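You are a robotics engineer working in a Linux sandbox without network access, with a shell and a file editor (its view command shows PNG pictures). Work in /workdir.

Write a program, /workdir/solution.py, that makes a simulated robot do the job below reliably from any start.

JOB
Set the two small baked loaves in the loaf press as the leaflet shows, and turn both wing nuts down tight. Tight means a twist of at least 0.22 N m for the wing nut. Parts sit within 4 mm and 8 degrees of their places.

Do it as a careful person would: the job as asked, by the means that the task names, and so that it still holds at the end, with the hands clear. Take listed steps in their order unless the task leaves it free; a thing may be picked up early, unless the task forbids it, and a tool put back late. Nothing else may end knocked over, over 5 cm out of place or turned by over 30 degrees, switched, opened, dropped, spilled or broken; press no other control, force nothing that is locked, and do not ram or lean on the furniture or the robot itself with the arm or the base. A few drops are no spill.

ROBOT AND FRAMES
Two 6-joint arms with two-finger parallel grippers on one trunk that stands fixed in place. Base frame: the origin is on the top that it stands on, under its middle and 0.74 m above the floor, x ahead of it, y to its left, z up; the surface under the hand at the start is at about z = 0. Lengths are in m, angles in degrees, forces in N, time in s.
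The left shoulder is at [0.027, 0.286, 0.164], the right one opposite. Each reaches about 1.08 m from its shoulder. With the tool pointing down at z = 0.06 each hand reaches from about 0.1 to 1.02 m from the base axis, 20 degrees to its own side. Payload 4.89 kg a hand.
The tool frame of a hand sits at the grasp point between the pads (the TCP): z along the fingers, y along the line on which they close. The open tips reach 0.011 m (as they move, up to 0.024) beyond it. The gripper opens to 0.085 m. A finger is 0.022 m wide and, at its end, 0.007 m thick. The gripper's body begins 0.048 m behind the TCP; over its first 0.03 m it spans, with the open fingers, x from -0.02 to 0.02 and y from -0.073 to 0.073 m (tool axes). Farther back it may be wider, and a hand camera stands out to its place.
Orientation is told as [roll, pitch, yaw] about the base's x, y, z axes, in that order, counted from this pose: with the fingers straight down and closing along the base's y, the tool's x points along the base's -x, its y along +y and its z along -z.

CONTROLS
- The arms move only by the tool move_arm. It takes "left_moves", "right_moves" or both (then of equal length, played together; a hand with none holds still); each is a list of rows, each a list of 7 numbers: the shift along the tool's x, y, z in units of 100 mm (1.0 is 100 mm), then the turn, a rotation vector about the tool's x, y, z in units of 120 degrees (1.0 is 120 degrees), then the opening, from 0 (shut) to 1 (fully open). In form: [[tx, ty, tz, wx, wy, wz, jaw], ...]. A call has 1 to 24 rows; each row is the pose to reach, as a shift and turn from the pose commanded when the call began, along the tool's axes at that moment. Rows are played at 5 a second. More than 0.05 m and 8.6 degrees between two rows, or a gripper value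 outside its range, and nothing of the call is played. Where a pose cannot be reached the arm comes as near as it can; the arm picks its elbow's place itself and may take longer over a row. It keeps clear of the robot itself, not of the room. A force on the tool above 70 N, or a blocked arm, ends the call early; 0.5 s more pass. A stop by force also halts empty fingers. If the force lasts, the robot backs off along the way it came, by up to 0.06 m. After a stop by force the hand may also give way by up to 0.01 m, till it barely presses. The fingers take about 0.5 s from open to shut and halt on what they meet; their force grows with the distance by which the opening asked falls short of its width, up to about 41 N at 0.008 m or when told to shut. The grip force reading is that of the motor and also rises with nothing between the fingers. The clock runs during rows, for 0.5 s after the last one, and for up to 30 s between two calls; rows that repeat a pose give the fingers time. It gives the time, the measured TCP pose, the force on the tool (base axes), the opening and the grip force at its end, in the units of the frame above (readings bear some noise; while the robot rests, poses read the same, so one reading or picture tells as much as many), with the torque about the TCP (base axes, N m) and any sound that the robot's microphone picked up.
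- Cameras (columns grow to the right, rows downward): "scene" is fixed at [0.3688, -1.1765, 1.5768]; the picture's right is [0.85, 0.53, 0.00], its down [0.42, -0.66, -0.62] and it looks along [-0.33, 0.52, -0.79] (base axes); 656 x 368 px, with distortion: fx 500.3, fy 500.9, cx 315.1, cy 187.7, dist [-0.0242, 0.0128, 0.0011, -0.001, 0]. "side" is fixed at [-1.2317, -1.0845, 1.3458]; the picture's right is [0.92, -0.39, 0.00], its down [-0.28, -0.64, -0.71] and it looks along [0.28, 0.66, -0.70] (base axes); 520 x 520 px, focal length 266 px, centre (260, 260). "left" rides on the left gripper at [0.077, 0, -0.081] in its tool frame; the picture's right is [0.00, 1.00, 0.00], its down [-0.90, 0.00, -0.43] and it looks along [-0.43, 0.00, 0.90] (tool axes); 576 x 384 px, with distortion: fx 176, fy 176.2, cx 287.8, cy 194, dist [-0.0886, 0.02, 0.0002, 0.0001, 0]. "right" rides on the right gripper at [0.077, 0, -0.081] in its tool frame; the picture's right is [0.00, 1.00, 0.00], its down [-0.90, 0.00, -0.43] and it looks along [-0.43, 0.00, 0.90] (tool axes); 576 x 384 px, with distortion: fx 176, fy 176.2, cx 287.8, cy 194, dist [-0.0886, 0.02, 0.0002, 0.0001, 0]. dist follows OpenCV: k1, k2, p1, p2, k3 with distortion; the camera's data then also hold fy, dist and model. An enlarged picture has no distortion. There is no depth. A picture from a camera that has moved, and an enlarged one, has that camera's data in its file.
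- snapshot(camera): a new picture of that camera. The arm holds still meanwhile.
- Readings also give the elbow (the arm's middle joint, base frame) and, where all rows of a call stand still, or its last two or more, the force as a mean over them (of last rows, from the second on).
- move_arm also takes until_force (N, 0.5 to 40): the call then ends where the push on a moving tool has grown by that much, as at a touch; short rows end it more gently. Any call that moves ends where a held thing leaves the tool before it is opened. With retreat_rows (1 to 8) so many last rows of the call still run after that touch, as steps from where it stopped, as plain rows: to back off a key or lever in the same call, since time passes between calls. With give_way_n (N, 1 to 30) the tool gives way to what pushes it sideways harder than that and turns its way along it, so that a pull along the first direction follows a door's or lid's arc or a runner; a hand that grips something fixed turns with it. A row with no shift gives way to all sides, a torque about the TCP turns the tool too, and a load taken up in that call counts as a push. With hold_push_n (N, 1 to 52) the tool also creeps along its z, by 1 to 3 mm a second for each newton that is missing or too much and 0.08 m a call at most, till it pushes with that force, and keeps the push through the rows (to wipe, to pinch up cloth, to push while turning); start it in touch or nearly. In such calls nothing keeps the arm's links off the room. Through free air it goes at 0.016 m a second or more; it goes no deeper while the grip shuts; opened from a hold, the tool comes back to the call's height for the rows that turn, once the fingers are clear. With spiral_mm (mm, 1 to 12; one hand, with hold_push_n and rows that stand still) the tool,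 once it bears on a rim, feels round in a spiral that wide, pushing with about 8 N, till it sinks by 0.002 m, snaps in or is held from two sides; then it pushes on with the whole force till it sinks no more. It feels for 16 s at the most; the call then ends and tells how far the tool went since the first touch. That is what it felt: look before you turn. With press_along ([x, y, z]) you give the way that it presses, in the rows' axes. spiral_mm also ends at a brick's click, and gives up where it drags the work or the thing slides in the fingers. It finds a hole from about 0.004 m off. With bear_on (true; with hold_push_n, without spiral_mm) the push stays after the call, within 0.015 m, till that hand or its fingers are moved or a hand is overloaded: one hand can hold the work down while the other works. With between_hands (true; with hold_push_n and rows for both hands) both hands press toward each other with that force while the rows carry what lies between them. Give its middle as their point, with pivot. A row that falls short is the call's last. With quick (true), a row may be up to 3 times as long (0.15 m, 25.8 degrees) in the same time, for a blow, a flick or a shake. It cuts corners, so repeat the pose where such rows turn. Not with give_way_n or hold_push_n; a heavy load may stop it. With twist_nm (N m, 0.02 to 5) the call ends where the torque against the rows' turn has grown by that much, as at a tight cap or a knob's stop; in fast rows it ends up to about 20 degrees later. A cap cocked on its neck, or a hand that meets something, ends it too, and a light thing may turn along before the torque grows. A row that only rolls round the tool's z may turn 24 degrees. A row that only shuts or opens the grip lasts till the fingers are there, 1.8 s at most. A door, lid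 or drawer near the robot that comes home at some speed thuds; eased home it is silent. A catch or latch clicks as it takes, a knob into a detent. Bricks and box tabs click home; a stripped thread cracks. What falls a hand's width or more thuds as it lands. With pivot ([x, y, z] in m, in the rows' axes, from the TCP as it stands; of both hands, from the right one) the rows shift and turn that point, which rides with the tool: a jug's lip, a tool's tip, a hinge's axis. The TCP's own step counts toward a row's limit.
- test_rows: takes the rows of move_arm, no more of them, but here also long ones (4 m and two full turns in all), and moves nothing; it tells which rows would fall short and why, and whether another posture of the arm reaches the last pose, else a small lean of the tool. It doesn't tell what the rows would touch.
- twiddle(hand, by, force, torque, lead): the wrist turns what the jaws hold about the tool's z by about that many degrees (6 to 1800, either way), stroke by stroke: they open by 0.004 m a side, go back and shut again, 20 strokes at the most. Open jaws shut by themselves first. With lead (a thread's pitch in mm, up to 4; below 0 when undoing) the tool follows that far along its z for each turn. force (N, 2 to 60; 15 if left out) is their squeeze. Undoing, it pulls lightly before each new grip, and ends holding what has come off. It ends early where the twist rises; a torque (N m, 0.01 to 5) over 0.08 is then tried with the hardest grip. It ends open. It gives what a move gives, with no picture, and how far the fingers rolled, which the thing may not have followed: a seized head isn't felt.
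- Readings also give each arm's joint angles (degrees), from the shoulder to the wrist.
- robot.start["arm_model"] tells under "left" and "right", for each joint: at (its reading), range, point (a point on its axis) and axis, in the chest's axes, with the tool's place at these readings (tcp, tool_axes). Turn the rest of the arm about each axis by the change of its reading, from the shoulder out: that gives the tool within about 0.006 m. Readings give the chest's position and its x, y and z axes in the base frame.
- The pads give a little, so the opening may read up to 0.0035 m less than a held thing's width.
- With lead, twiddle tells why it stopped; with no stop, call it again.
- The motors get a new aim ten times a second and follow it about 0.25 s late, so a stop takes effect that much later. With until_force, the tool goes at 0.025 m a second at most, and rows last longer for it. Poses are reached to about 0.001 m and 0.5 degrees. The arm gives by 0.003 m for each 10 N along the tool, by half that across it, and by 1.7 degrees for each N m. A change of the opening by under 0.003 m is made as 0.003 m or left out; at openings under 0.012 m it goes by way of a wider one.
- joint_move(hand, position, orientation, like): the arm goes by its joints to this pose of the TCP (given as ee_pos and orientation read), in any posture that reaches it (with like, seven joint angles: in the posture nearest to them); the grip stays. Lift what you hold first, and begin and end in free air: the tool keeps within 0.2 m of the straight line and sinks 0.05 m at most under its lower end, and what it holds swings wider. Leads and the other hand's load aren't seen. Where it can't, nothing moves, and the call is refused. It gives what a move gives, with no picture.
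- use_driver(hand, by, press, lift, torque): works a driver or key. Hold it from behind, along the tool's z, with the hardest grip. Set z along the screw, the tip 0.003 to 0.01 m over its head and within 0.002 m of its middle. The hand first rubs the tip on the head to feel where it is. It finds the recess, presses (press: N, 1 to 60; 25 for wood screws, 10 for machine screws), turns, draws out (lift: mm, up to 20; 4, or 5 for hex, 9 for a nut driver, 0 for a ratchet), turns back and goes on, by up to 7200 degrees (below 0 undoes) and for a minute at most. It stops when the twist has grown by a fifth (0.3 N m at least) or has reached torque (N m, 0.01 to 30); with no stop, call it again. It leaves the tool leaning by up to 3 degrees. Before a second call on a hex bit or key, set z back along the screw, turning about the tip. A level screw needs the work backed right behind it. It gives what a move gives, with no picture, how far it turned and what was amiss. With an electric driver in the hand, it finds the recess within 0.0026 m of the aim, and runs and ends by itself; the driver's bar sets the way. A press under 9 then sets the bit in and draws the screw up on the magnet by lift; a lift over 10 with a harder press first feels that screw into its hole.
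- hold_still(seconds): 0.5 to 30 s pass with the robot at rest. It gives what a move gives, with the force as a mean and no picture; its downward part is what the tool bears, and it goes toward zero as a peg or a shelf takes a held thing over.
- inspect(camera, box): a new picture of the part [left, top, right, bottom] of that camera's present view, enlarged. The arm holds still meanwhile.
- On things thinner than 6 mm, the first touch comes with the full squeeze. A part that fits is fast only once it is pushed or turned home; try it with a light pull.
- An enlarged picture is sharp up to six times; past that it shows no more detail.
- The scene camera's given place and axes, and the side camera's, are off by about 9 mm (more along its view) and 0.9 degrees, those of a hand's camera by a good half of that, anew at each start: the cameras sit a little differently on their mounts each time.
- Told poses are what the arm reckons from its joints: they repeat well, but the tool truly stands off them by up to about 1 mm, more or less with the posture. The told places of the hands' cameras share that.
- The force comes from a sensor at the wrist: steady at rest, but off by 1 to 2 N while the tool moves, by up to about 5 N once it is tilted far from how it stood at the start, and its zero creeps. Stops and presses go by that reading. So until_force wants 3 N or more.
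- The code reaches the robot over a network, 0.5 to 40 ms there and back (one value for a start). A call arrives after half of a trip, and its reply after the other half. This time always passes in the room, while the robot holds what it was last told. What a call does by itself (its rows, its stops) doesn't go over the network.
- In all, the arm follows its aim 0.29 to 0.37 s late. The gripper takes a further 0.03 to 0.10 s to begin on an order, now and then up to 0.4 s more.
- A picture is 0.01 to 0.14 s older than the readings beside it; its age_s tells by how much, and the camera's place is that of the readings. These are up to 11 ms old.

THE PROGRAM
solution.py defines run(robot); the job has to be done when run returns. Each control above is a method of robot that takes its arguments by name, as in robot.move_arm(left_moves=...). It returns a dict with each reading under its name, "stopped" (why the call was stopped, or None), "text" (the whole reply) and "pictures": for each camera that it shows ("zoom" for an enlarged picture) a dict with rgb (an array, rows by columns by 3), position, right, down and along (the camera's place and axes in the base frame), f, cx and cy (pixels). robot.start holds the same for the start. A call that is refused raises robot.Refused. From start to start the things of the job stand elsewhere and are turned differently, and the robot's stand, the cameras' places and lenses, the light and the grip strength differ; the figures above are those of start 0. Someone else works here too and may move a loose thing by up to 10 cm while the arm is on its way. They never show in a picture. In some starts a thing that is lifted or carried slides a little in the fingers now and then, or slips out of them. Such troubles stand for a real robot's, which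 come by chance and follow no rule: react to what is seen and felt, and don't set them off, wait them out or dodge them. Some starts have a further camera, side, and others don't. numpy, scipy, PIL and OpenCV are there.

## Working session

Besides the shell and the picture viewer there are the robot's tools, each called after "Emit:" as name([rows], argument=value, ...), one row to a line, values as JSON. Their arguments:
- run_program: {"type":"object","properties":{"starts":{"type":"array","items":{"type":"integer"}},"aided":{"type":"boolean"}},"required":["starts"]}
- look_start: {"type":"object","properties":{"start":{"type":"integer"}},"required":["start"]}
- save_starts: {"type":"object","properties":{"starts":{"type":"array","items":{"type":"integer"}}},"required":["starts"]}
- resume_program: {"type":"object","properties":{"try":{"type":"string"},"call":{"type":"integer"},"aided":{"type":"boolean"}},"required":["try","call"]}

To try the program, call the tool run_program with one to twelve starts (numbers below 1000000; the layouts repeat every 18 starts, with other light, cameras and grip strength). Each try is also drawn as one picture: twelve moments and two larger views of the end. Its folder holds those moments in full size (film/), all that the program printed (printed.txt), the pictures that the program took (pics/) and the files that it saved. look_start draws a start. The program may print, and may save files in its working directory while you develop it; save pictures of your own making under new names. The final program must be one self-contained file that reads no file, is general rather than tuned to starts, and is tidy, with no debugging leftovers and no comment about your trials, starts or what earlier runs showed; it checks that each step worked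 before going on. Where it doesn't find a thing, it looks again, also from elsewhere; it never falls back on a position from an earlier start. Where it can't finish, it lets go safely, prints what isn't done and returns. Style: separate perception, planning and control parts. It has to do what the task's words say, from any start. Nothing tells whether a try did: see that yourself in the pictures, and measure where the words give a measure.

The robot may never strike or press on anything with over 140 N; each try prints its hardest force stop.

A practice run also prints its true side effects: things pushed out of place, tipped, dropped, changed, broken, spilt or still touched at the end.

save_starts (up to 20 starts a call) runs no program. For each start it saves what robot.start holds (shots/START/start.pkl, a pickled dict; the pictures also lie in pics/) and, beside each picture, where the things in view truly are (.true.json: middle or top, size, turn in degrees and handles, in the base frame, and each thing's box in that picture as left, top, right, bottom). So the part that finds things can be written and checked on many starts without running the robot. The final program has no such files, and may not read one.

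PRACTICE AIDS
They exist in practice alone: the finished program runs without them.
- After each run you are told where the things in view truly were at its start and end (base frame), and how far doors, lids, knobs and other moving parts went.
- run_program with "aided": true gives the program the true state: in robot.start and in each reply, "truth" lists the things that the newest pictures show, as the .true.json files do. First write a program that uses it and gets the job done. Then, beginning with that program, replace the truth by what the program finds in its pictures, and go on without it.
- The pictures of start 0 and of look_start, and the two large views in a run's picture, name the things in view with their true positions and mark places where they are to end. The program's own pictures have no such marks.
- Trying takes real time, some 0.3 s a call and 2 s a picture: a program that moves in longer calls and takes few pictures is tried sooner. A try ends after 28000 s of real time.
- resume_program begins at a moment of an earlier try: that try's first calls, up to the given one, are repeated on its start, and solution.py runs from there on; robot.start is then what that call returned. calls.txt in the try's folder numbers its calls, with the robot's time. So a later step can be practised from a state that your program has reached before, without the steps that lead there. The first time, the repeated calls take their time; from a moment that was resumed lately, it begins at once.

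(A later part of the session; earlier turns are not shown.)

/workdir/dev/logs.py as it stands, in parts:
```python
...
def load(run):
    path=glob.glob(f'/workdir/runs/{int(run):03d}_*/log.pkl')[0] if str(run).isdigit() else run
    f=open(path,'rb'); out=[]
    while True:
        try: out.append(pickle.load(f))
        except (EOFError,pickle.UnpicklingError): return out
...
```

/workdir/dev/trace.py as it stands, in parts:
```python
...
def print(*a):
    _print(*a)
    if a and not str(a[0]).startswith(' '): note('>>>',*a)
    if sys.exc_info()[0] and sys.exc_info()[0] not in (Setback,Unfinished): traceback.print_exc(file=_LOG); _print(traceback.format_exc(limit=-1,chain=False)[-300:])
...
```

View /workdir/runs/032_start120/film.png

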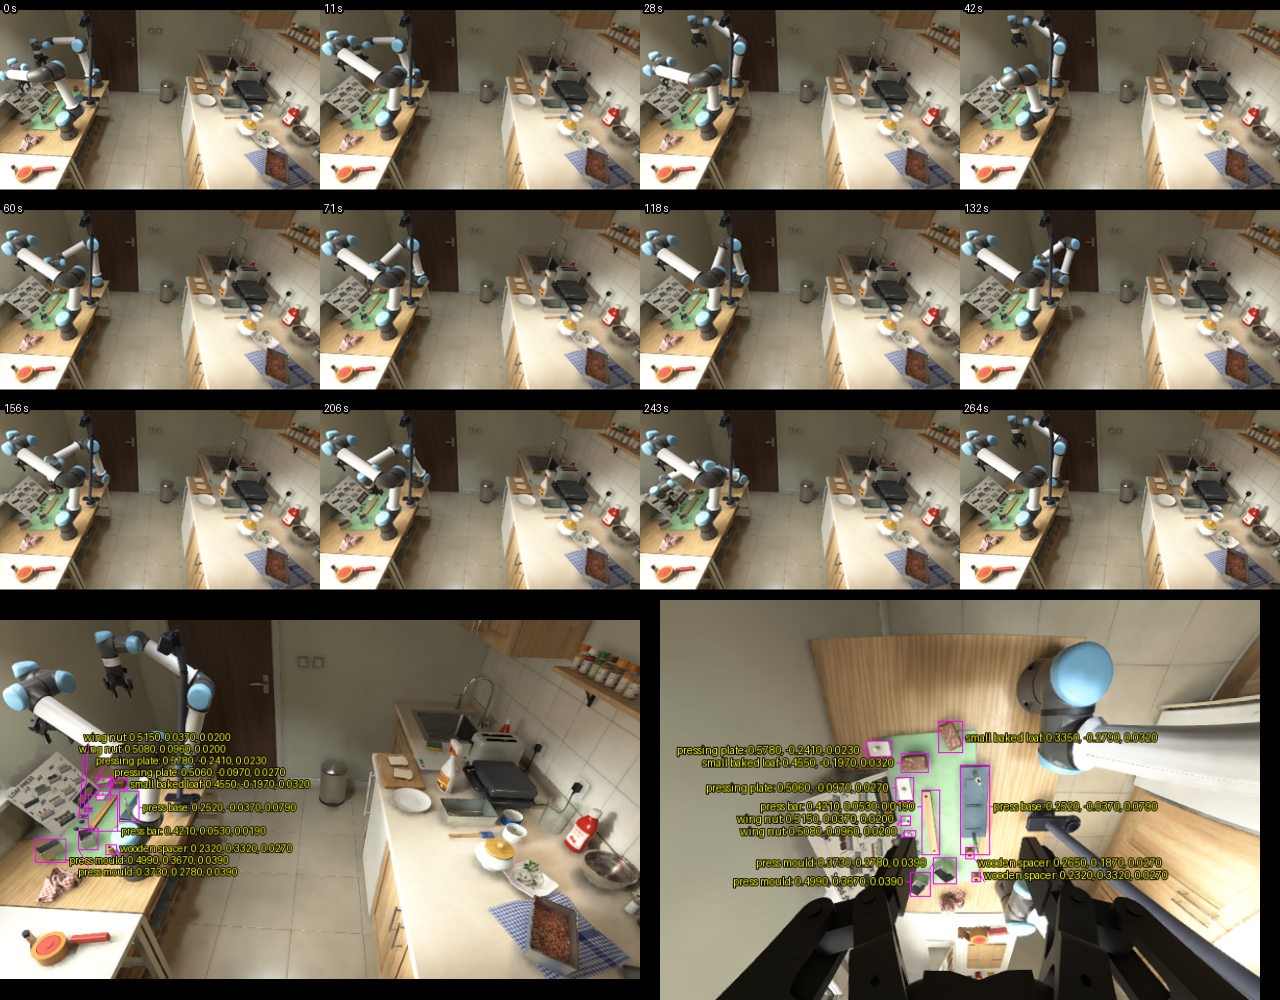

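```bash
cd /workdir && cat > /tmp/s3.py <<'EOF'
import sys; sys.path.insert(0,'/workdir/dev')
exec(open('/workdir/dev/logs.py').read())
import numpy as np
np.set_printoptions(precision=1,suppress=True,linewidth=200)
L=load(f'/workdir/runs/{sys.argv[1]}/log.pkl'); h=sys.argv[4]
for n in range(int(sys.argv[2]),int(sys.argv[3])):
    e=L[n]; r=e['reply']
    if h+'_ee_pos' in r and r.get(h+'_ee_pos') is not None:
        tr=[(t['name'],np.round(np.array(t['centre'])*1e3),t['tilt']) for t in r.get('truth',[]) if 'base' in t['name'] or 'bar' in t['name']]
        print(n,e.get('name',e.keys()),r['t'],np.array(r[h+'_ee_pos'])*1e3,np.array(r[h+'_orientation']),'F',np.array(r[h+'_contact_force']),'T',r[h+'_ft_torque'],'gap',r[h+'_finger_gap'],r[h+'_grip_force'],r['stopped'], 'heard' in r['text'],tr)
    else: print(n,e.get('name'),[(t['name'],np.round(np.array(t['centre'])*1e3),t['tilt']) for t in r.get('truth',[]) if 'base' in t['name'] or 'bar' in t['name']])
EOF
python3 /tmp/s3.py 032_start120 98 118 right; echo; python3 /tmp/s3.py 032_start108 108 121 right; cat src/u_surveyor.py src/f_scene.py
```

```text
98 move_arm 131.1 [ 145.9 -140.6  176. ] [-7.9 -1.9 74.9] F [-0.4  1.5  0. ] T [-0.19, -0.04, -0.05] gap 0.0399 0.1 None False [('press base', array([192., -24.,  78.]), 8), ('press bar', array([397.,  45.,  19.]), 0)]
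99 hold_still 132.1 [ 145.9 -140.6  175.9] [-7.9 -1.8 74.9] F [0.3 1.3 0.1] T [-0.16, 0.05, -0.03] gap 0.0399 0.0 None False [('press base', array([192., -24.,  78.]), 8), ('press bar', array([397.,  45.,  19.]), 0)]
100 inspect [('press base', array([192., -24.,  78.]), 8), ('press bar', array([397.,  45.,  19.]), 0)]
101 move_arm 133.3 [ 146.9 -141.3  165. ] [-8.2 -2.4 74.9] F [ 0.2 -0.2  0.1] T [0.04, 0.04, -0.02] gap 0.0399 0.1 None False [('press base', array([192., -24.,  78.]), 8), ('press bar', array([397.,  45.,  19.]), 0)]
102 move_arm 136.5 [ 155.  -143.3  107.2] [-8.2 -2.4 74.9] F [0.4 0.8 0.9] T [-0.09, 0.08, -0.02] gap 0.0399 0.0 None False [('press base', array([192., -24.,  78.]), 8), ('press bar', array([397.,  45.,  19.]), 0)]
103 hold_still 137.5 [ 154.9 -143.3  107.2] [-8.2 -2.4 74.9] F [0.1 0.8 0.8] T [-0.09, 0.04, -0.02] gap 0.0399 0.1 None False [('press base', array([192., -24.,  78.]), 8), ('press bar', array([397.,  45.,  19.]), 0)]
104 inspect [('press base', array([192., -24.,  78.]), 8), ('press bar', array([397.,  45.,  19.]), 0)]
105 move_arm 138.7 [ 155.9 -143.3  106.3] [-8.2 -2.4 74.9] F [0.2 1.1 0.1] T [-0.14, 0.04, -0.02] gap 0.0399 0.1 None False [('press base', array([192., -24.,  78.]), 8), ('press bar', array([397.,  45.,  19.]), 0)]
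106 move_arm 139.7 [ 156.  -143.3  106.3] [-8.2 -2.4 74.9] F [0.1 0.9 0.7] T [-0.11, 0.04, -0.02] gap 0.0168 0.1 None False [('press base', array([192., -24.,  78.]), 8), ('press bar', array([397.,  45.,  19.]), 0)]
107 move_arm 141.6 [ 155.5 -143.2  106.1] [-8.2 -2.5 74.9] F [-0.9  5.2  0.5] T [-0.11, 0.03, -0.02] gap 0.0148 19.9 None False [('press base', array([192., -24.,  79.]), 8), ('press bar', array([397.,  45.,  19.]), 0)]
108 move_arm 143.1 [ 155.2 -143.2  105.9] [-8.3 -2.2 74.9] F [-1.6  0.8  0.3] T [0.0, 0.04, -0.07] gap 0.0148 33.4 None False [('press base', array([192., -24.,  78.]), 8), ('press bar', array([397.,  45.,  19.]), 0)]
109 move_arm 144.9 [ 155.  -143.2  126.4] [-8.1 -2.1 75. ] F [-0.9  3.   1.1] T [-0.07, 0.01, -0.04] gap 0.0151 33.6 None False [('press base', array([191., -28.,  77.]), 5), ('press bar', array([397.,  45.,  19.]), 0)]
110 move_arm 148.0 [ 251.6 -153.1  131.5] [ 0.   0.1 92.3] F [ 1.1  0.6 -1.2] T [-0.1, 0.02, 0.0] gap 0.0148 34.0 None False [('press base', array([251., -37.,  79.]), 4), ('press bar', array([421.,  53.,  19.]), 0)]
111 move_arm 149.2 [ 252.1 -153.   131.3] [-0.3  0.1 92.3] F [ 2.5  1.2 -0.8] T [-0.17, -0.16, 0.01] gap 0.0148 33.5 stopped in row 4 (right hand): the force on the tool changed by as much as was asked; the commanded pose now lies on the row's line, as far along as the tool got False [('press base', array([252., -37.,  79.]), 3), ('press bar', array([421.,  53.,  19.]), 0)]
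112 move_arm 150.3 [ 251.1 -153.1  131.3] [ 0.2  0.1 92.3] F [-0.4  0.1 -0.4] T [-0.01, -0.05, 0.0] gap 0.0405 0.2 None False [('press base', array([252., -37.,  79.]), 3), ('press bar', array([421.,  53.,  19.]), 0)]
113 move_arm 152.1 [ 250.7 -152.9  201. ] [ 0.   0.1 92.3] F [-0.3  0.5 -0.4] T [-0.07, -0.04, -0.01] gap 0.0405 0.0 None False [('press base', array([252., -37.,  79.]), 3), ('press bar', array([421.,  53.,  19.]), 0)]
114 hold_still 153.1 [ 250.8 -152.9  200.9] [ 0.1  0.1 92.3] F [-0.5  0.5  0. ] T [-0.08, -0.07, -0.01] gap 0.0405 0.1 None False [('press base', array([252., -37.,  79.]), 3), ('press bar', array([421.,  53.,  19.]), 0)]
115 test_rows [('press base', array([252., -37.,  79.]), 3), ('press bar', array([421.,  53.,  19.]), 0)]
116 test_rows [('press base', array([252., -37.,  79.]), 3), ('press bar', array([421.,  53.,  19.]), 0)]
117 move_arm 156.4 [240.4  90.  261.3] [ 0.  10.1 90.1] F [0.1 0.7 0.4] T [-0.08, 0.01, 0.01] gap 0.0405 0.1 None False [('press base', array([252., -37.,  79.]), 3), ('press bar', array([421.,  53.,  19.]), 0)]

108 move_arm 152.9 [ 176.  -110.7  107.8] [-9.9 -1.6 80.6] F [-0.2 -0.3  1. ] T [0.04, -0.01, 0.03] gap 0.0403 0.2 None False [('press base', array([202.,  12.,  78.]), 10), ('press bar', array([397.,  45.,  19.]), 0)]
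109 hold_still 153.9 [ 176.  -110.7  107.7] [-9.9 -1.6 80.6] F [-0.2 -0.1  1.1] T [0.03, 0.0, 0.02] gap 0.0403 0.2 None False [('press base', array([202.,  12.,  78.]), 10), ('press bar', array([397.,  45.,  19.]), 0)]
110 inspect [('press base', array([202.,  12.,  78.]), 10), ('press bar', array([397.,  45.,  19.]), 0)]
111 move_arm 155.2 [ 176.  -110.4  105.7] [-9.9 -1.6 80.6] F [ 0.  -0.1  1.3] T [0.04, 0.03, 0.02] gap 0.0403 0.1 None False [('press base', array([202.,  12.,  78.]), 10), ('press bar', array([397.,  45.,  19.]), 0)]
112 move_arm 156.3 [ 176.  -110.4  105.7] [-9.9 -1.6 81.1] F [ 0.  -0.4  1.5] T [0.07, 0.05, 0.03] gap 0.0163 0.0 None False [('press base', array([202.,  12.,  78.]), 10), ('press bar', array([397.,  45.,  19.]), 0)]
113 move_arm 158.3 [ 176.3 -110.4  105.8] [-9.9 -1.6 81.1] F [ 0.1 -0.6  1.5] T [0.1, 0.03, 0.03] gap 0.0149 19.8 None False [('press base', array([202.,  12.,  78.]), 10), ('press bar', array([397.,  45.,  19.]), 0)]
114 move_arm 159.2 [ 176.3 -110.4  105.8] [-9.9 -1.6 81.1] F [-0.2 -0.6  1.6] T [0.07, 0.02, 0.04] gap 0.0149 32.6 None False [('press base', array([202.,  12.,  78.]), 10), ('press bar', array([397.,  45.,  19.]), 0)]
115 move_arm 160.7 [ 176.7 -110.   125.5] [-9.4 -1.5 81.2] F [-0.2  2.4 -9.2] T [0.04, 0.24, 0.09] gap 0.0149 33.2 None False [('press base', array([202.,  12.,  88.]), 9), ('press bar', array([397.,  45.,  19.]), 0)]
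116 move_arm 163.4 [ 250.1 -116.   133.2] [-0.3  0.1 92.9] F [-0.9 -2.5 -6.9] T [-0.04, -0.17, 0.14] gap 0.0149 32.7 None False [('press base', array([241.,   7.,  91.]), 5), ('press bar', array([397.,  45.,  19.]), 0)]
117 move_arm 165.9 [ 250.2 -115.2  113.4] [-0.4  0.1 92.7] F [ 0.   1.4 -8. ] T [-0.08, -0.16, 0.03] gap 0.0149 33.0 stopped in row 9 (right hand): the force on the tool changed by as much as was asked; the commanded pose now lies on the row's line, as far along as the tool got False [('press base', array([242.,   9.,  81.]), 1), ('press bar', array([397.,  45.,  19.]), 0)]
118 move_arm 167.0 [ 249.5 -115.1  113.4] [ 0.1  0.1 92.7] F [ 0.1  0.2 -0.7] T [-0.03, 0.02, 0.0] gap 0.0403 0.0 None False [('press base', array([243.,   8.,  80.]), 0), ('press bar', array([397.,  45.,  19.]), 0)]
119 move_arm 168.9 [ 249.4 -115.4  182.6] [ 0.1  0.1 92.7] F [-0.6  0.1 -0.7] T [-0.02, -0.08, -0.02] gap 0.0403 0.0 None False [('press base', array([243.,   8.,  80.]), 0), ('press bar', array([397.,  45.,  19.]), 0)]
120 hold_still 170.0 [ 249.5 -115.3  182.6] [ 0.1  0.1 92.7] F [-0.5  0.3 -0.4] T [-0.05, -0.06, -0.03] gap 0.0403 0.0 None False [('press base', array([243.,   8.,  80.]), 0), ('press bar', array([397.,  45.,  19.]), 0)]


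def vantage(camera, point, yaw, lean, length):
    """The tool pose that sets a hand's camera at a distance from a point."""
    axes = turn(EZ, yaw) @ turn(EY, lean) @ DOWN
    return moved(axes, point - transform(axes, camera.mount[:3, 3] + length * EZ))


class Surveyor:
    """Moves the hand cameras about to calibrate them and to find things."""
    OVERLOOKS = {"left": ((0.46, 0.23), (0.26, 0.29)), "right": ((0.46, -0.18), (0.26, -0.25))}
    HALVES = {"left": (-0.04, 0.54), "right": (-0.5, 0.1)}
    SIDES = {"left": 1, "right": -1}
    CALIBRATION_SIGHTS = ((90, 10), (20, 30), (-20, -25), (-90, 25))  # yaw and lean
    SEARCH_SIGHTS, CLOSE_SIGHTS = ((-90, 10), (0, -12)), ((90, 24), (0, -26), (-90, 24))
    SWEEP = [np.array([x, y, 0.02]) for x in (0.2, 0.45, 0.68) for y in (-0.48, -0.24, 0.0, 0.24, 0.48)]
    GOOD_CALIBRATION = 0.5
    HEIGHTS = (0.4, 0.36, 0.43)

    def __init__(self, mover, cameras, scene):
        self.mover, self.cameras, self.scene = mover, cameras, scene
        self.heights = itertools.cycle(self.HEIGHTS)
        self.calibrated = False
        self.missed = set()  # the parts that have been searched for everywhere in vain

    def look(self, hand, points, tiles=1):
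        view = self.cameras[hand].look_at(points, tiles)
        if self.scene.leaflet is not None:
            view.add_screen(LEAFLET_SHAPE, self.scene.leaflet)
        return view

    def _look_past_load(self, hand, points):
        view, load = self.look(hand, points, tiles=2), self.mover.load
        if load and load.hand == hand:
            view.add_screen(load.thing.kind.shape, view.tool @ load.in_hand)
        return view

    def overlook(self):
        """For each hand, views of its half of the table, from another height than the last time."""
        views, height = {}, next(self.heights)
        for hand, spots in self.OVERLOOKS.items():
            corners = np.array([(x, y, 0.02) for x in Scene.REGION[:2] for y in self.HALVES[hand]])
            views[hand] = []
            for x, y in spots:
                self.mover.travel(hand, shift(x, y, height) @ turn(EZ, -90 * self.SIDES[hand]) @ DOWN)
                views[hand].append(self._look_past_load(hand, corners))
            self.mover.park(hand)
        return views

    def survey(self):
        """Finds the board, calibrates both cameras on the bar, and then finds all the parts."""
        self.scene.leaflet = None
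        by_hand = self.overlook()
        views = by_hand["left"] + by_hand["right"]
        for hand in HANDS:
            self.cameras[hand].green = board_hue(by_hand[hand])
            for view in by_hand[hand]:
                view.green = self.cameras[hand].green
        self._find_furniture(views)
        bar = Finder(BAR, views, Scene.REGION, self.scene).rough_pose()
        if bar is None:
            raise Setback("the bar is not in sight")
        for hand in HANDS:
            self._calibrate(hand, bar, by_hand[hand])
        self._find_furniture(views)
        for view in views:
            view.add_screen(LEAFLET_SHAPE, self.scene.leaflet)
        self._find_lost(self.scene.things, views, Scene.REGION)
        self.scene.pegs = [PEG_SOLID.at(shift(*washer.middle[:2])) for washer in self.scene.of_kind(WASHER) if not washer.lost]
        self.calibrated = True

    def _find_furniture(self, views):
        board = find_board(views, Scene.REGION)
        if board is None:
            raise Setback("the board is not in sight")
        self.scene.board, self.scene.leaflet = board, find_leaflet(views, board)

    def _find_lost(self, things, views, region):
        """Checks the loose parts that the views show, and finds the given lost ones and those that have gone from their places."""
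        scene, held = self.scene, self.mover.load and self.mover.load.thing
        loose = [thing for thing in scene.things if thing is not held and (thing is scene.base or not thing.placed)]
        gone = [thing for thing in loose if not thing.lost and Finder(thing.kind, views, region, scene).misses(thing)]
        for thing in gone:
            scene.lose(thing)
        for kind in KINDS:
            wanted = [thing for thing in loose if thing.kind is kind and thing.lost and thing in [*things, *gone]]
            for T in Finder(kind, views, region, scene).find(len(wanted)):
                nearest = min((thing for thing in wanted if thing.lost), key=lambda thing: thing.pose is not None and distance(thing.pose, T))
                scene.record(nearest, T)

    def _calibrate(self, hand, bar, overlooks):
        camera, middle = self.cameras[hand], transform(bar, BAR.middle)
        around = transform(bar, block(310, 90, 0, 14))
        views = [self.look(hand, around) for _ in self._stations(hand, middle, self.CALIBRATION_SIGHTS, 0.26)]
        if len(views) < 3:
            raise Setback("there is no room to look at the bar")
        hold, best = belief([0.01, 0.01, 0.1 * MM], [0.05, 0.05, 3]), (None, 0.0)
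        for offset in [0 * EX] + [7 * MM * sign * axis for axis in (EX, EY, EZ) for sign in (-1, 1)]:
            found = calibrated_mount(camera.told_mount, moved(camera.told_mount, offset), views + overlooks, BAR.shape, bar, hold)
            best = max(best, found, key=lambda entry: entry[1])
        if best[1] < self.GOOD_CALIBRATION:
            raise Setback(f"the {hand} camera's views do not agree")
        camera.mount = best[0]
        for view in overlooks:
            view.remount(camera.mount)

    def stand_over(self, hand, point, yaw, lean, length):
        """Brings a camera as near to a wanted vantage as the room allows. Tells whether there is room at all."""
        self.mover.park(other(hand))
        reach = self.mover.router.reach(hand, floor=self.scene.unknown_height())
        inward = unit(np.array([0.36, 0.15 * self.SIDES[hand], point[2]]) - point)
        for pull, swerve, share, extra in itertools.product((0, 0.06, 0.12, 0.2), (0, 30, -30, 180), (1, 0.6, 0), (0, 0.02, 0.04, 0.07)):
            T = vantage(self.cameras[hand], point + pull * inward, yaw + swerve, share * lean, length + extra)
            if reach.check(T[None], self.mover.arms.opening[hand])[1][0] > 8 * MM and self.mover.way(hand, T):
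                self.mover.travel(hand, T)
                return True
        return False

    def _stations(self, hand, point, sights, length):
        """Takes a camera to each of the sights of a point for which there is room."""
        return (yaw for yaw, lean in sights if self.stand_over(hand, point, self.SIDES[hand] * yaw, lean, length))

    def _look_round(self, place, reach, sights, length):
        """Views of the region round a place, and that region."""
        hand, region = HANDS[bool(place[1] < self.scene.board[1, 3])], square(place, reach)
        corners = np.array([(x, y, z) for x in region[:2] for y in region[2:] for z in (0, place[2] + 0.02)])
        return [self._look_past_load(hand, corners) for _ in self._stations(hand, place, sights, length)], region

    def _search_round(self, thing, place):
        views, region = self._look_round(place * [1, 1, 0] + 0.02 * EZ, 0.12 + thing.kind.radius, self.SEARCH_SIGHTS, 0.33)
        if views:
            self._find_lost([thing], views, region)

    def _examine(self, thing):
        """Finds a part anew in close views from all round it, which show better how it lies."""
        radius = thing.kind.radius
        views, region = self._look_round(thing.middle, radius + 0.03, self.CLOSE_SIGHTS, 0.17 + 0.6 * radius)
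        if len(views) > 1:
            self.scene.lose(thing)
            self._find_lost([thing], views, region)
            if thing.lost:
                self.scene.refute(thing)

    def search(self, thing):
        """Looks for a lost part: round where it was last seen, then over the whole table, and then place by place."""
        last = transform(self.scene.board, 0 * EZ) if thing.pose is None else thing.middle
        places = sorted(self.SWEEP, key=lambda place: np.linalg.norm(place - last))
        for place in [last] * (thing.pose is not None) + [None] + places:
            if place is None:
                self.refresh()
            else:
                self._search_round(thing, place)
            if not thing.lost:
                self._examine(thing)
            if not thing.lost:
                return
        failure = Unfinished if thing in self.missed else Setback
        self.missed.add(thing)
        raise failure(f"a {thing.kind.name} is not to be found")

    def refresh(self):
        """Looks over the whole table for all the loose parts."""
        for hand in HANDS:
            self.mover.park(hand)
        self._find_lost(self.scene.things, sum(self.overlook().values(), []), Scene.REGION)


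class Scene:
    """What is known of the work place: the robot's stand, the board, the leaflet and the parts."""
    REGION = (0.05, 0.64, -0.5, 0.54)
    SURROUNDINGS = [drum_solid(100, 0, 1200),                    # the robot's mast
                    box_solid(2000, 800, 0, 200, y=1050),        # the counter to the left, with its things
                    box_solid(400, 3000, 0, 1200, x=1050)]       # the wall ahead
    LOOSE_HEIGHT, PRESS_HEIGHT, LEAFLET_HEIGHT = 0.075, 0.17, 0.28

    def __init__(self, feet):
        self.fixtures = self.SURROUNDINGS + [drum_solid(165, 0, 55).at(shift(*foot[:2])) for foot in feet]
        self.board = self.leaflet = None
        self.pegs = []  # those of the board, on which the washers lie
        self.things = [Thing(kind, lost=True) for kind in KINDS for _ in range(kind.count)]
        self.base = self.of_kind(BASE)[0]

    def of_kind(self, kind):
        return [thing for thing in self.things if thing.kind is kind]

    def known(self, without=()):
        return [thing for thing in self.things if not thing.lost and thing not in without]

    def unknown_height(self):
        """The height under which things may stand that are not where they are thought to be."""
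        return self.LEAFLET_HEIGHT if self.leaflet is None else self.PRESS_HEIGHT if self.base.lost else self.LOOSE_HEIGHT

    def furniture(self):
        """The solids that have nothing to do with the job."""
        return self.fixtures + ([] if self.leaflet is None else [LEAFLET_SOLID.at(self.leaflet)])

    def bodies(self, without=()):
        """The solids of the parts and of the pegs."""
        return self.pegs + [solid for thing in self.known(without) for solid in thing.solids()]

    def floor(self):
        """The table and the bare board."""
        return Ground([] if self.board is None else [BOARD_SOLID.at(self.board)])

    def heap(self, without=()):
        """The table with the board and all that lies on them."""
        return Ground(self.floor().solids + self.bodies(without))

    def solids(self, without=()):
        return self.furniture() + self.heap(without).solids

    def fitted(self, thing, views, guess, reach, hold):
        """A fit of a part's pose that leaves out the edges which other parts hide."""
        for view in views:
            view.blockers = [(near.kind.walls or near.kind.shape, near.pose) for near in self.known([thing])
                             if distance(near.pose, guess) < near.kind.radius + thing.kind.radius + 0.1]
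        fit = fit_shape(thing.kind.shape, guess, views, reach, hold)
        if thing.kind.is_round:
            fit.pose = unspun(fit.pose, guess)
        return fit

    def refute(self, thing):
        """Notes that a close look has not shown a part in the pose on record."""
        thing.refuted += (thing.pose,)
        self.lose(thing)

    def lose(self, thing):
        """Marks a part as one to be searched for. What has been placed on the base is lost along with it."""
        for other_thing in self.things:
            other_thing.lost |= other_thing is thing or (thing is self.base and other_thing.placed)

    def record(self, thing, T):
        """Notes where a part has been found. What has been placed on the base has moved along with it."""
        if thing is self.base and thing.pose is not None:
            T = min(T @ BASE.symmetries, key=lambda variant: turn_between(variant, thing.pose))
            for rider in self.things:
                if rider.placed and rider is not thing:
                    rider.pose, rider.lost = T @ inverse(thing.pose) @ rider.pose, False
        thing.pose, thing.lost = T, False
```

```bash
cd /workdir && cut -c1-200 runs/032_start124/notes.txt; cat src/e_finder.py
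```

```text
   76 #80 SURVEYED [] [array([ 1.8, -3.1, -2.9]), array([ 3.7,  1.9, -1.6])]
  112 #84 PICK base left [224.9  46.   81. ] cost 0.0+0.1+0.1 tilt 0/0 STAGE
  117 #88   fit refit base 0.61 seen0.66 d [-0.1 -0.   0.1 -0.  -0.   0. ] err[-0.2 -0.1  1. ] yaw-0.4 tilt0.2/0
  121 #90   feel False left [ 0.2 -0.7  0.1] dF [0.1 0.5 0.6]
  122 #92   fit refit base 0.64 seen0.45 d [-0.3  0.1  0.2 -0.   0.1 -0. ] err[-0.4  0.1  1.3] yaw-0.4 tilt0.1/0
  122 #92   fit refit base 0.62 seen0.56 d [ 0.1 -0.1 -0.1  0.1  0.   0. ] err[-0.2 -0.1  1.2] yaw-0.4 tilt0.0/0
  126 #96 >>> Setback: the grip is too weak to lift a base.
  130 #100 PICK DRAG left [224.8  45.9  81.2] -114 -> [266.8  34.1  11.4] -97 cost 0.2 tilt 0
  138 #104   fit refit base 0.56 seen0.63 d [ 0.2 -0.2  0.3 -0.2 -0.2 -0. ] err[-0.3 -0.1  1.6] yaw-0.4 tilt0.3/0
  142 #106   feel False left [ 0.3 -0.1 -0.1] dF [-0.2  0.1  0. ]
  143 #108   fit refit base 0.61 seen0.57 d [-0.1  0.  -0.1  0.2  0.1 -0.1] err[-0.2 -0.3  1.5] yaw-0.4 tilt0.1/0
  143 #108   fit refit base 0.58 seen0.60 d [ 0.   0.   0.1 -0.1 -0.1  0. ] err[-0.2 -0.2  1.6] yaw-0.4 tilt0.2/0
  148 #113   held gap 14.9 N 36.9 F [-0.1  1.2 -8.9]
  151 #114   play None F [-0.2  1.7 -9. ] tq [ 0.2 -0.1  0. ] gap 14.9
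  154 #115   feel True left [ 0.5 -1.   4.5] dF [ 0.  -2.6  3.1]
  157 #118   dragged [266.8  34.1  79.9] err[ 41.8 -11.9  -0.1] yaw16.9 tilt0.0/0
  157 #118 SEARCH base [266.8  34.1  79.9]
  174 #137   fit misses bar 0.84 seen1.00 d [ 0.  -0.2  0.1 -0.1 -0.4  0. ] err[-0.1 -0.3 -0.1] yaw-0.1 tilt0.3/0
  174 #137   fit misses plate 0.47 seen0.91 d [ 0.8 -1.1 -0.1 -0.1 -0.1  0.5] err[ 0.5 -1.3 -0.9] yaw0.3 tilt0.1/0
  174 #137   fit misses loaf 0.57 seen1.00 d [-0.4 -1.6 -0.2  0.   0.1  0.2] err[-1.1 -1.9 -1.1] yaw-0.6 tilt0.3/0
  174 #137   fit misses loaf 0.69 seen1.00 d [ 1.3 -2.5 -0.4  0.5  0.   2.9] err[ 1.3 -2.4 -1.8] yaw2.0 tilt0.6/0
  174 #137   fit misses spacer 0.80 seen1.00 d [-0.2 -0.1  0.1  0.1  0.   0. ] err[-0.2 -0.3  0.1] yaw0.0 tilt0.1/0
  174 #137   fit misses washer 0.56 seen1.00 d [-0.5 -0.8 -0.1 -0.   0.  -0. ] err[-0.6 -0.6 -0.1] yaw0.0 tilt0.1/0
  174 #137   fit misses washer 0.21 seen0.30 d [10.3  1.9  0.   0.   0.   0. ] err[  10.2 -139.4   -0.3] yaw0.0 tilt0.0/0
  174 #137   fit misses wing nut 0.45 seen1.00 d [-1.  -3.  -0.3 15.7 -1.9 -0.9] err[-0.3 -0.6  0.5] yaw-0.9 tilt88.9/90
  174 #137   fit misses wing nut 0.21 seen0.92 d [ 0.5  0.3 -0.  -1.4  4.3  1.8] err[ 1.6 -4.3  8.1] yaw-0.4 tilt28.0/0
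  174 #137   GONE washer [470.  185.2  21.9]
  174 #137   GONE washer [469.9 -11.2  21.6]
  174 #137   GONE wing nut [470.2 -15.8  31. ]
  174 #137   EXAMINE [264.9  32.9  81.1] err[-0.1 -0.1  1.1] yaw-0.3 tilt0.2/0
  223 #162   fit misses bar 0.77 seen1.00 d [-0.2 -0.3  0.  -0.  -0.3  0.1] err[-0.4 -0.5 -0.2] yaw-0.0 tilt0.4/0
  223 #162   fit misses washer 0.06 seen1.00 d [-5.4  0.3 -0.  -0.  -0.   0. ] err[-201.9 -274.3   -8. ] yaw0.0 tilt0.0/0
  223 #162   fit misses washer 0.35 seen1.00 d [ 0.8 -2.1 -1.2 -0.3 -0.8  0.8] err[  -7.4 -145.3   12.6] yaw0.0 tilt51.7/0
  223 #162   GONE washer [ 273.5 -144.7   14. ]
  223 #162   GONE washer [461.8 -13.3  35.8]
  223 #162   found [264.7  32.9  80.9] err[-0.3 -0.1  0.9] yaw-0.3 tilt0.1/0
  223 #162 SEARCH wing nut [470.2 -15.8  31. ]
  240 #179   fit misses bar 0.86 seen0.87 d [-0.3 -0.   0.1  0.   0.1  0.1] err[-0.4 -0.2 -0.1] yaw-0.0 tilt0.7/0
  240 #179   fit misses plate 0.56 seen1.00 d [ 0.1 -0.4 -0.1 -0.1 -0.1  0.2] err[-0.1 -0.7 -0.9] yaw0.1 tilt0.1/0
  240 #179   fit misses wing nut 0.67 seen1.00 d [-0.7 -2.3 -0.1 14.8 -1.7 -0.6] err[0.  0.2 0.8] yaw-0.6 tilt88.9/90
  240 #179   EXAMINE [469.8 -11.3  22.5] err[-0.2 -0.3 -0.5] yaw-0.1 tilt0.1/0
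  259 #203   found [469.8 -11.   22.7] err[-0.2 -0.  -0.3] yaw-0.0 tilt0.0/0
  259 #203 >>> The loaves are in the press, and both wing nuts are tight.
  273 #211 END real 603


# ======================================================================================
# Perception: finding the board and the parts
# ======================================================================================

def square(point, reach):
    """The region (x from, x to, y from, y to) round a point."""
    return point[0] - reach, point[0] + reach, point[1] - reach, point[1] + reach


class Plan:
    """A level grid over a region, on which views can be laid together."""

    def __init__(self, region, step):
        self.step = step
        self.x, self.y = np.meshgrid(np.arange(*region[:2], step), np.arange(*region[2:], step))

    def points(self, z):
        return np.stack([self.x, self.y, z + 0 * self.x], -1)

    def cells(self, points):
        """The rows and the columns of points."""
        return tuple(np.rint((points[..., k] - grid[0, 0]) / self.step).astype(int) for k, grid in ((1, self.y), (0, self.x)))

    def material(self, views, name, z, besides=()):
        """The mean likelihood of a material at a height, leaving out the pixels of some known parts."""
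        total, count = np.zeros(self.x.shape, np.float32), np.zeros(self.x.shape, np.float32)
        for view in views:
            pixels = view.project(self.points(z))[0]
            known = sum((view.silhouette(thing.kind.shape, thing.pose) for thing in besides), np.zeros_like(view.filled, np.uint8))
            shown = sample((view.open_pixels() & (cv2.dilate(known, np.ones((5, 5))) == 0)).astype(np.uint8), pixels) > 0
            total += shown * sample(view.material(name), pixels)
            count += shown
        return total / np.maximum(count, 1)

    def stencil(self, shape, T, band):
        """A filter that takes the mean over a shape's footprint, less the mean over a band round it."""
        half = int((np.abs(transform(T, shape.corners)[:, :2]).max() + band) / self.step) + 2
        inside = np.zeros((2 * half + 1, 2 * half + 1), np.uint8)
        for piece in shape.pieces:
            outline = np.rint(8 * (transform(T, piece)[:, :2] / self.step + half)).astype(np.int32)
            cv2.fillConvexPoly(inside, cv2.convexHull(outline), 1, shift=3)
        around = band_round(inside, band / self.step)
        return (inside / inside.sum() - around / around.sum()).astype(np.float32)


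def band_round(mask, width):
    gaps = cv2.distanceTransform(1 - mask, cv2.DIST_L2, 3)
    return (gaps > 0) & (gaps <= max(width, 1.5))


def lone_peaks(image, reach):
    """How far each peak of an image stands out from whatever runs on for a reach to two opposite sides."""
    ways = ring(2 * reach / MM, 0, sides=24)[:12, :2].round()
    stripes = np.max([np.minimum(*(ndimage.shift(image, side * way, order=0) for side in (-1, 1))) for way in ways], 0)
    return (image - stripes.clip(0)) * (image == ndimage.maximum_filter(image, 7))


def board_hue(views):
    """The hue of the green board as one camera shows it."""
    hues = np.vstack([view.hues()[view.filled][::23] for view in views])
    green = np.array(PLAIN_GREEN)
    for reach in (0.22, 0.15, 0.1, 0.1):
        near = np.linalg.norm(hues - green, axis=1) < reach
        if near.any():
            green = np.median(hues[near], 0)
    return green


def find_board(views, region):
    """The pose of the green board, with its y pointing away from the robot, or None."""
    plan = Plan(region, 3 * MM)
    height = 2 * BOARD_SOLID.half[2]
    green = ndimage.binary_opening(plan.material(views, "green", height) > 0.6, iterations=3)
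    if green.sum() * plan.step ** 2 < BOARD_SOLID.half[0] * BOARD_SOLID.half[1]:
        return None
    corners = cv2.boxPoints(cv2.minAreaRect(np.c_[plan.x[green], plan.y[green]].astype(np.float32))).astype(float)
    length = max(corners[1] - corners[0], corners[2] - corners[1], key=np.linalg.norm)
    guess = shift(*corners.mean(0)) @ turn(EZ, heading(length * -np.sign(length[1])))
    return fit_shape(BOARD_SHAPE, guess, views, 14 * MM, belief([0.02, 0.02, 1e-6], [1e-4, 1e-4, 3]), 0.8 * MM).pose


def find_leaflet(views, board):
    """The pose of the leaflet that stands behind the board."""
    hold = belief([0.03, 0.03, 1e-6], [1e-4, 1e-4, 3])
    fits = [fit_shape(LEAFLET_SHAPE, board @ shift(x=along) @ LEAFLET_BEHIND_BOARD, views, 16 * MM, hold, 1 * MM)
            for along in (0, -0.025, 0.025)]
    return max(fits, key=lambda fit: fit.score).pose


class Ground:
    """The table top and solids on it, on which parts come to rest."""
    TIPPINGS = [np.array([np.eye(3)] + [turn(axis, step)[:3, :3] for axis in ring(2000, 0, sides=24)]) for step in (8, 8, 8, 8, 4, 2, 1)]

    def __init__(self, solids):
        self.solids = solids

    def heights(self, points):
        """The height of the topmost surface at the place of each point."""
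        heights = np.zeros(points.shape[:-1])
        for solid in self.solids:
            near = ((points[..., :2] > solid.low[:2]) & (points[..., :2] < solid.high[:2])).all(-1)
            if near.any():
                heights[near] = np.maximum(heights[near], solid.tops(points[near]))
        return heights

    def gap(self, kind, T):
        """How far a part stays from all that could carry it; below zero where it is sunk into something."""
        points = transform(T, kind.surface)
        near = [solid for solid in self.solids if (solid.low < points.max(0) + 0.02).all() and (solid.high > points.min(0) - 0.02).all()]
        return min([points[:, 2].min()] + [solid.distances(points).min() for solid in near])

    def level(self, kind, T):
        """The pose of a part that is set down, without tipping, on what is under its middle."""
        return moved(T, EZ * (self.heights(transform(T, [kind.middle]))[0] - transform(T, kind.skin)[:, 2].min()))

    def resting(self, kind, T):
        """The poses in which a part may come to rest at a place: level, and tipped over whatever is uneven there."""
        poses, centre = [self.level(kind, T)], transform(T, kind.centre)
        plan = Plan(square(centre, 1.5 * kind.radius + 0.02), max(1.5 * MM, kind.radius / 60))
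        relief, points = ndimage.maximum_filter(self.heights(plan.points(0)), 2), transform(T, kind.surface)
        if np.ptp(relief[plan.cells(points + 5 * MM * unit(points - centre))]) < MM:
            return poses
        for pivot in centre + np.vstack([0 * EZ, ring(min(kind.radius / 3 / MM, 16), 0, sides=6)]):
            R = np.eye(3)
            for tippings in self.TIPPINGS:
                tipped = pivot * [1, 1, 0] + (points - pivot) @ (tippings @ R).swapaxes(1, 2)
                lifts = (relief[plan.cells(tipped)] - tipped[..., 2]).max(1)
                R = tippings[(lifts + 1e-6 * np.sign(np.arange(len(lifts)))).argmin()] @ R
            settled = pose(R, (*pivot[:2], lifts.min())) @ shift(*-pivot) @ T
            if all(turn_between(settled, known) > 5 or distance(settled, known) > 4 * MM for known in poses):
                poses.append(settled)
        return poses


def colour_contrast(kind, T, views):
    """How much more of the part's material its silhouette holds than a band round it."""
    contrasts = []
    for view in views:
        pixels, depth = view.project(transform(T, kind.shape.corners))
        band = 4 * MM * view.f / depth.mean()
        low, high = (np.clip(end, 0, view.size).astype(int) for end in (pixels.min(0) - band, pixels.max(0) + band + 2))
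        if (high - low).min() > 4:
            window = np.s_[low[1]:high[1], low[0]:high[0]]
            inside, shown = view.silhouette(kind.shape, T, low, high - low), view.open_pixels()[window]
            likely = view.material(kind.material)[window]
            within, around = likely[shown & (inside > 0)], likely[shown & band_round(inside, band)]
            if len(around) > 20 and len(within) > 0.3 * inside.sum() > 0:
                contrasts.append(within.mean() - around.mean())
    return float(np.mean(contrasts)) if contrasts else 0.0


def top_likeness(kind, T, view):
    """How well the colours on top of an upright part, a little inside its outline, suit its material."""
    body = kind.shape.pieces[0]
    outline = body[ConvexHull(body[:, :2]).vertices, :2]
    band = 0.75 * np.linspace(outline, np.roll(outline, 1, 0), 8, endpoint=False).reshape(-1, 2)
    probes = transform(T, np.c_[band, np.full(len(band), body[:, 2].max())])
    probes = probes[view.sees(probes)]
    return float(sample(view.material(kind.material), view.project(probes)[0][None]).mean()) if len(probes) else 0.0


def resting_belief(T, level, rolls=False, spread=8 * MM):
    """What is known beforehand of a part that rests at about a pose."""
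    hold = belief([spread, spread, 0.15 * MM], [0.15, 0.15, 20]) if level else belief([spread, spread, 4 * MM], [7, 7, 20])
    if rolls and level:
        axis = T[:3, 2]
        hold[3:, 3:] = belief(1, [0.7, 15, 20], pose(np.c_[unit(np.cross(axis, EZ)), axis, EZ]))[3:, 3:]
    return hold


def hollowness(walls, T, views):
    """Above zero where the edges inside a hollow part are seen, and below zero where they ought to be but are not."""
    matches = [EdgeMatch(view, walls, T, 3 * MM) for view in views]
    return sum((match.pull(T, 1.2 * MM)[4] - 0.25).sum() for match in matches if match.count) / (len(views) * len(walls.samples))


def judged(kind, fit, views):
    """A fit whose score also counts what is seen within its silhouette."""
    if fit.score == 0:
        return fit
    inner = 0.0 if kind.walls is None else hollowness(kind.walls, fit.pose, views)
    colour = min(1.0, colour_contrast(kind, fit.pose, views) / 0.8)
    return replace(fit, score=(0.6 * fit.score + 0.4 * colour + 0.7 * inner) * min(1.0, 0.5 + fit.seen))


class Finder:
    """Searches views of a region for the parts of one kind: first by colour and footprint, then by their edges."""
    HOPELESS_SCORE, GOOD_SCORE, SURE_SCORE = 0.3, 0.45, 0.68
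    LEAST_CONTRAST = 0.12

    def __init__(self, kind, views, region, scene):
        self.kind, self.views, self.region, self.scene = kind, views, region, scene
        self.floor, self.heap, self.world = scene.floor(), scene.heap(), Ground(scene.solids())
        self.least_score = self.HOPELESS_SCORE if kind is BASE else self.GOOD_SCORE  # much of the base may be covered

    def find(self, count):
        """The poses of up to count parts besides the known ones, the surest first."""
        alike = [thing for thing in self.scene.known() if thing.kind.material == self.kind.material]
        usual, unusual = ([rest for rest in self.kind.rests if rest.usual == usual] for usual in (True, False))
        piled = [rest for rest in self.kind.rests if not rest.raised]
        fits = []
        for rests, ground, besides in ((usual, self.floor, alike), (unusual, self.floor, alike), (piled, self.heap, ())):
            places = itertools.islice(self._places(rests, ground, besides), count + 4)
            while len(self._apart(fits, self.SURE_SCORE)) < count and rests and (guesses := next(places, None)):
                fits.append(self._best_fit(guesses, ground))
        return self._apart(fits, self.least_score)[:count]

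    def rough_pose(self):
        """Where the colours alone put an upright part, or None."""
        guesses = next(self._places(self.kind.rests[:1], self.floor, ()), None)
        return self.floor.level(self.kind, guesses[0][1]) if guesses else None

    def misses(self, thing):
        """Whether the views show the place of a known part, and the part is not there."""
        (x, y, _), views = thing.middle, self._showing(thing.middle)
        if not (views and self.region[0] < x < self.region[1] and self.region[2] < y < self.region[3]):
            return False
        fit = self.scene.fitted(thing, views, thing.pose, 4 * MM, thing.resting_belief())
        return fit.seen > 0.3 and judged(self.kind, fit, views).score < self.least_score

    def _showing(self, point):
        return [view for view in self.views if view.covers(view.project(point)[0])]

    def _apart(self, fits, least_score):
        """The poses of the good fits, the best first, without those that lie in the place of a known or a better one."""
        middles, poses = [thing.middle for thing in self.scene.known() if thing.kind is self.kind], []
        for fit in sorted(fits, key=lambda fit: -fit.score):
            middle = transform(fit.pose, self.kind.middle)
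            if fit.score > least_score and all(np.hypot(*(middle - taken)[:2]) > min(0.6 * self.kind.radius, 0.03) for taken in middles):
                middles.append(middle)
                poses.append(fit.pose)
        return poses

    def _places(self, rests, ground, besides):
        """For one place after the other, the likeliest first: the (rest, pose) guesses that suit the colours there."""
        kind = self.kind
        plan = Plan(self.region, 3 * MM if kind.radius > 0.04 else 1.5 * MM)
        relief, guesses, responses = ground.heights(plan.points(0)), [], []
        for rest in rests:
            height = np.ptp(transform(rest.tip, kind.shape.pieces[0])[:, 2])
            likely = plan.material(self.views, kind.material, relief + rest.raised + kind.colour_level * height, besides)
            for yaw in np.arange(0, max(rest.period, 1), kind.yaw_step):
                guesses.append((rest, kind.lying(rest, yaw)))
                responses.append(cv2.filter2D(likely, -1, plan.stencil(kind.shape, guesses[-1][1], 8 * MM)))
        responses = np.array(responses)
        peaks = lone_peaks(responses.max(0), 1.6 * kind.radius / plan.step)
        peaks *= Ground(self.scene.furniture()).heights(plan.points(0)) == 0
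        while peaks.max() > self.LEAST_CONTRAST:
            peak = np.unravel_index(peaks.argmax(), peaks.shape)
            gaps = np.hypot(plan.x - plan.x[peak], plan.y - plan.y[peak])
            near = gaps < 8 * MM
            local, x, y = responses[:, near], plan.x[near], plan.y[near]
            order = np.argsort(-local.max(1))
            if kind.radius > 0.04:
                order = [k for rest in rests for k in [k for k in order if guesses[k][0] is rest][:3]]
            yield [(guesses[k][0], shift(x[local[k].argmax()], y[local[k].argmax()]) @ guesses[k][1]) for k in order]
            peaks[gaps < min(1.2 * kind.radius, 0.05)] = 0

    def _best_fit(self, guesses, ground):
        """The best fit from the guesses at one place; a doubtful one is tried again from all round it."""
        views = self._showing(guesses[0][1][:3, 3]) or self.views
        for view in views:
            view.blockers = []
        tried = sorted(((self._rested_fit(rest, guess, ground, views), rest, guess) for rest, guess in guesses),
                       key=lambda entry: entry[0].score)
        best = tried[-1][0]
        for _, rest, guess in {id(entry[1]): entry for entry in tried}.values():
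            for way in ring(16, 0, sides=6):
                if self.HOPELESS_SCORE < best.score < self.SURE_SCORE:
                    best = max(best, self._rested_fit(rest, moved(guess, way), ground, views), key=lambda fit: fit.score)
        return best

    def _rested_fit(self, rest, guess, ground, views):
        fits = []
        for T in ground.resting(self.kind, guess):
            level = turn_between(T, guess) < 0.5
            hold = resting_belief(T, level, rest.rolls)
            fit = fit_shape(self.kind.shape, moved(T, EZ * rest.raised), views, 6 * MM, hold)
            if fit.score > self.HOPELESS_SCORE and not level:
                fit = fit_shape(self.kind.shape, fit.pose, views, 5 * MM, hold)
            fit = judged(self.kind, fit, views)
            fits.append(replace(fit, score=fit.score - self._doubt(rest, fit.pose)))
        return max(fits, key=lambda fit: fit.score)

    def _doubt(self, rest, T):
        """What speaks against a pose: that it is rare, that nothing carries it, or that a close look has refuted it."""
        unsupported = 0.0 if rest.raised else np.clip(abs(self.world.gap(self.kind, T)) / MM - 2.5, 0, 10)
        refutations = sum(self.kind.is_alike(T, refuted) for thing in self.scene.of_kind(self.kind) for refuted in thing.refuted)
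        return 0.04 * (not rest.usual) + 0.03 * unsupported + 0.08 * refutations
```

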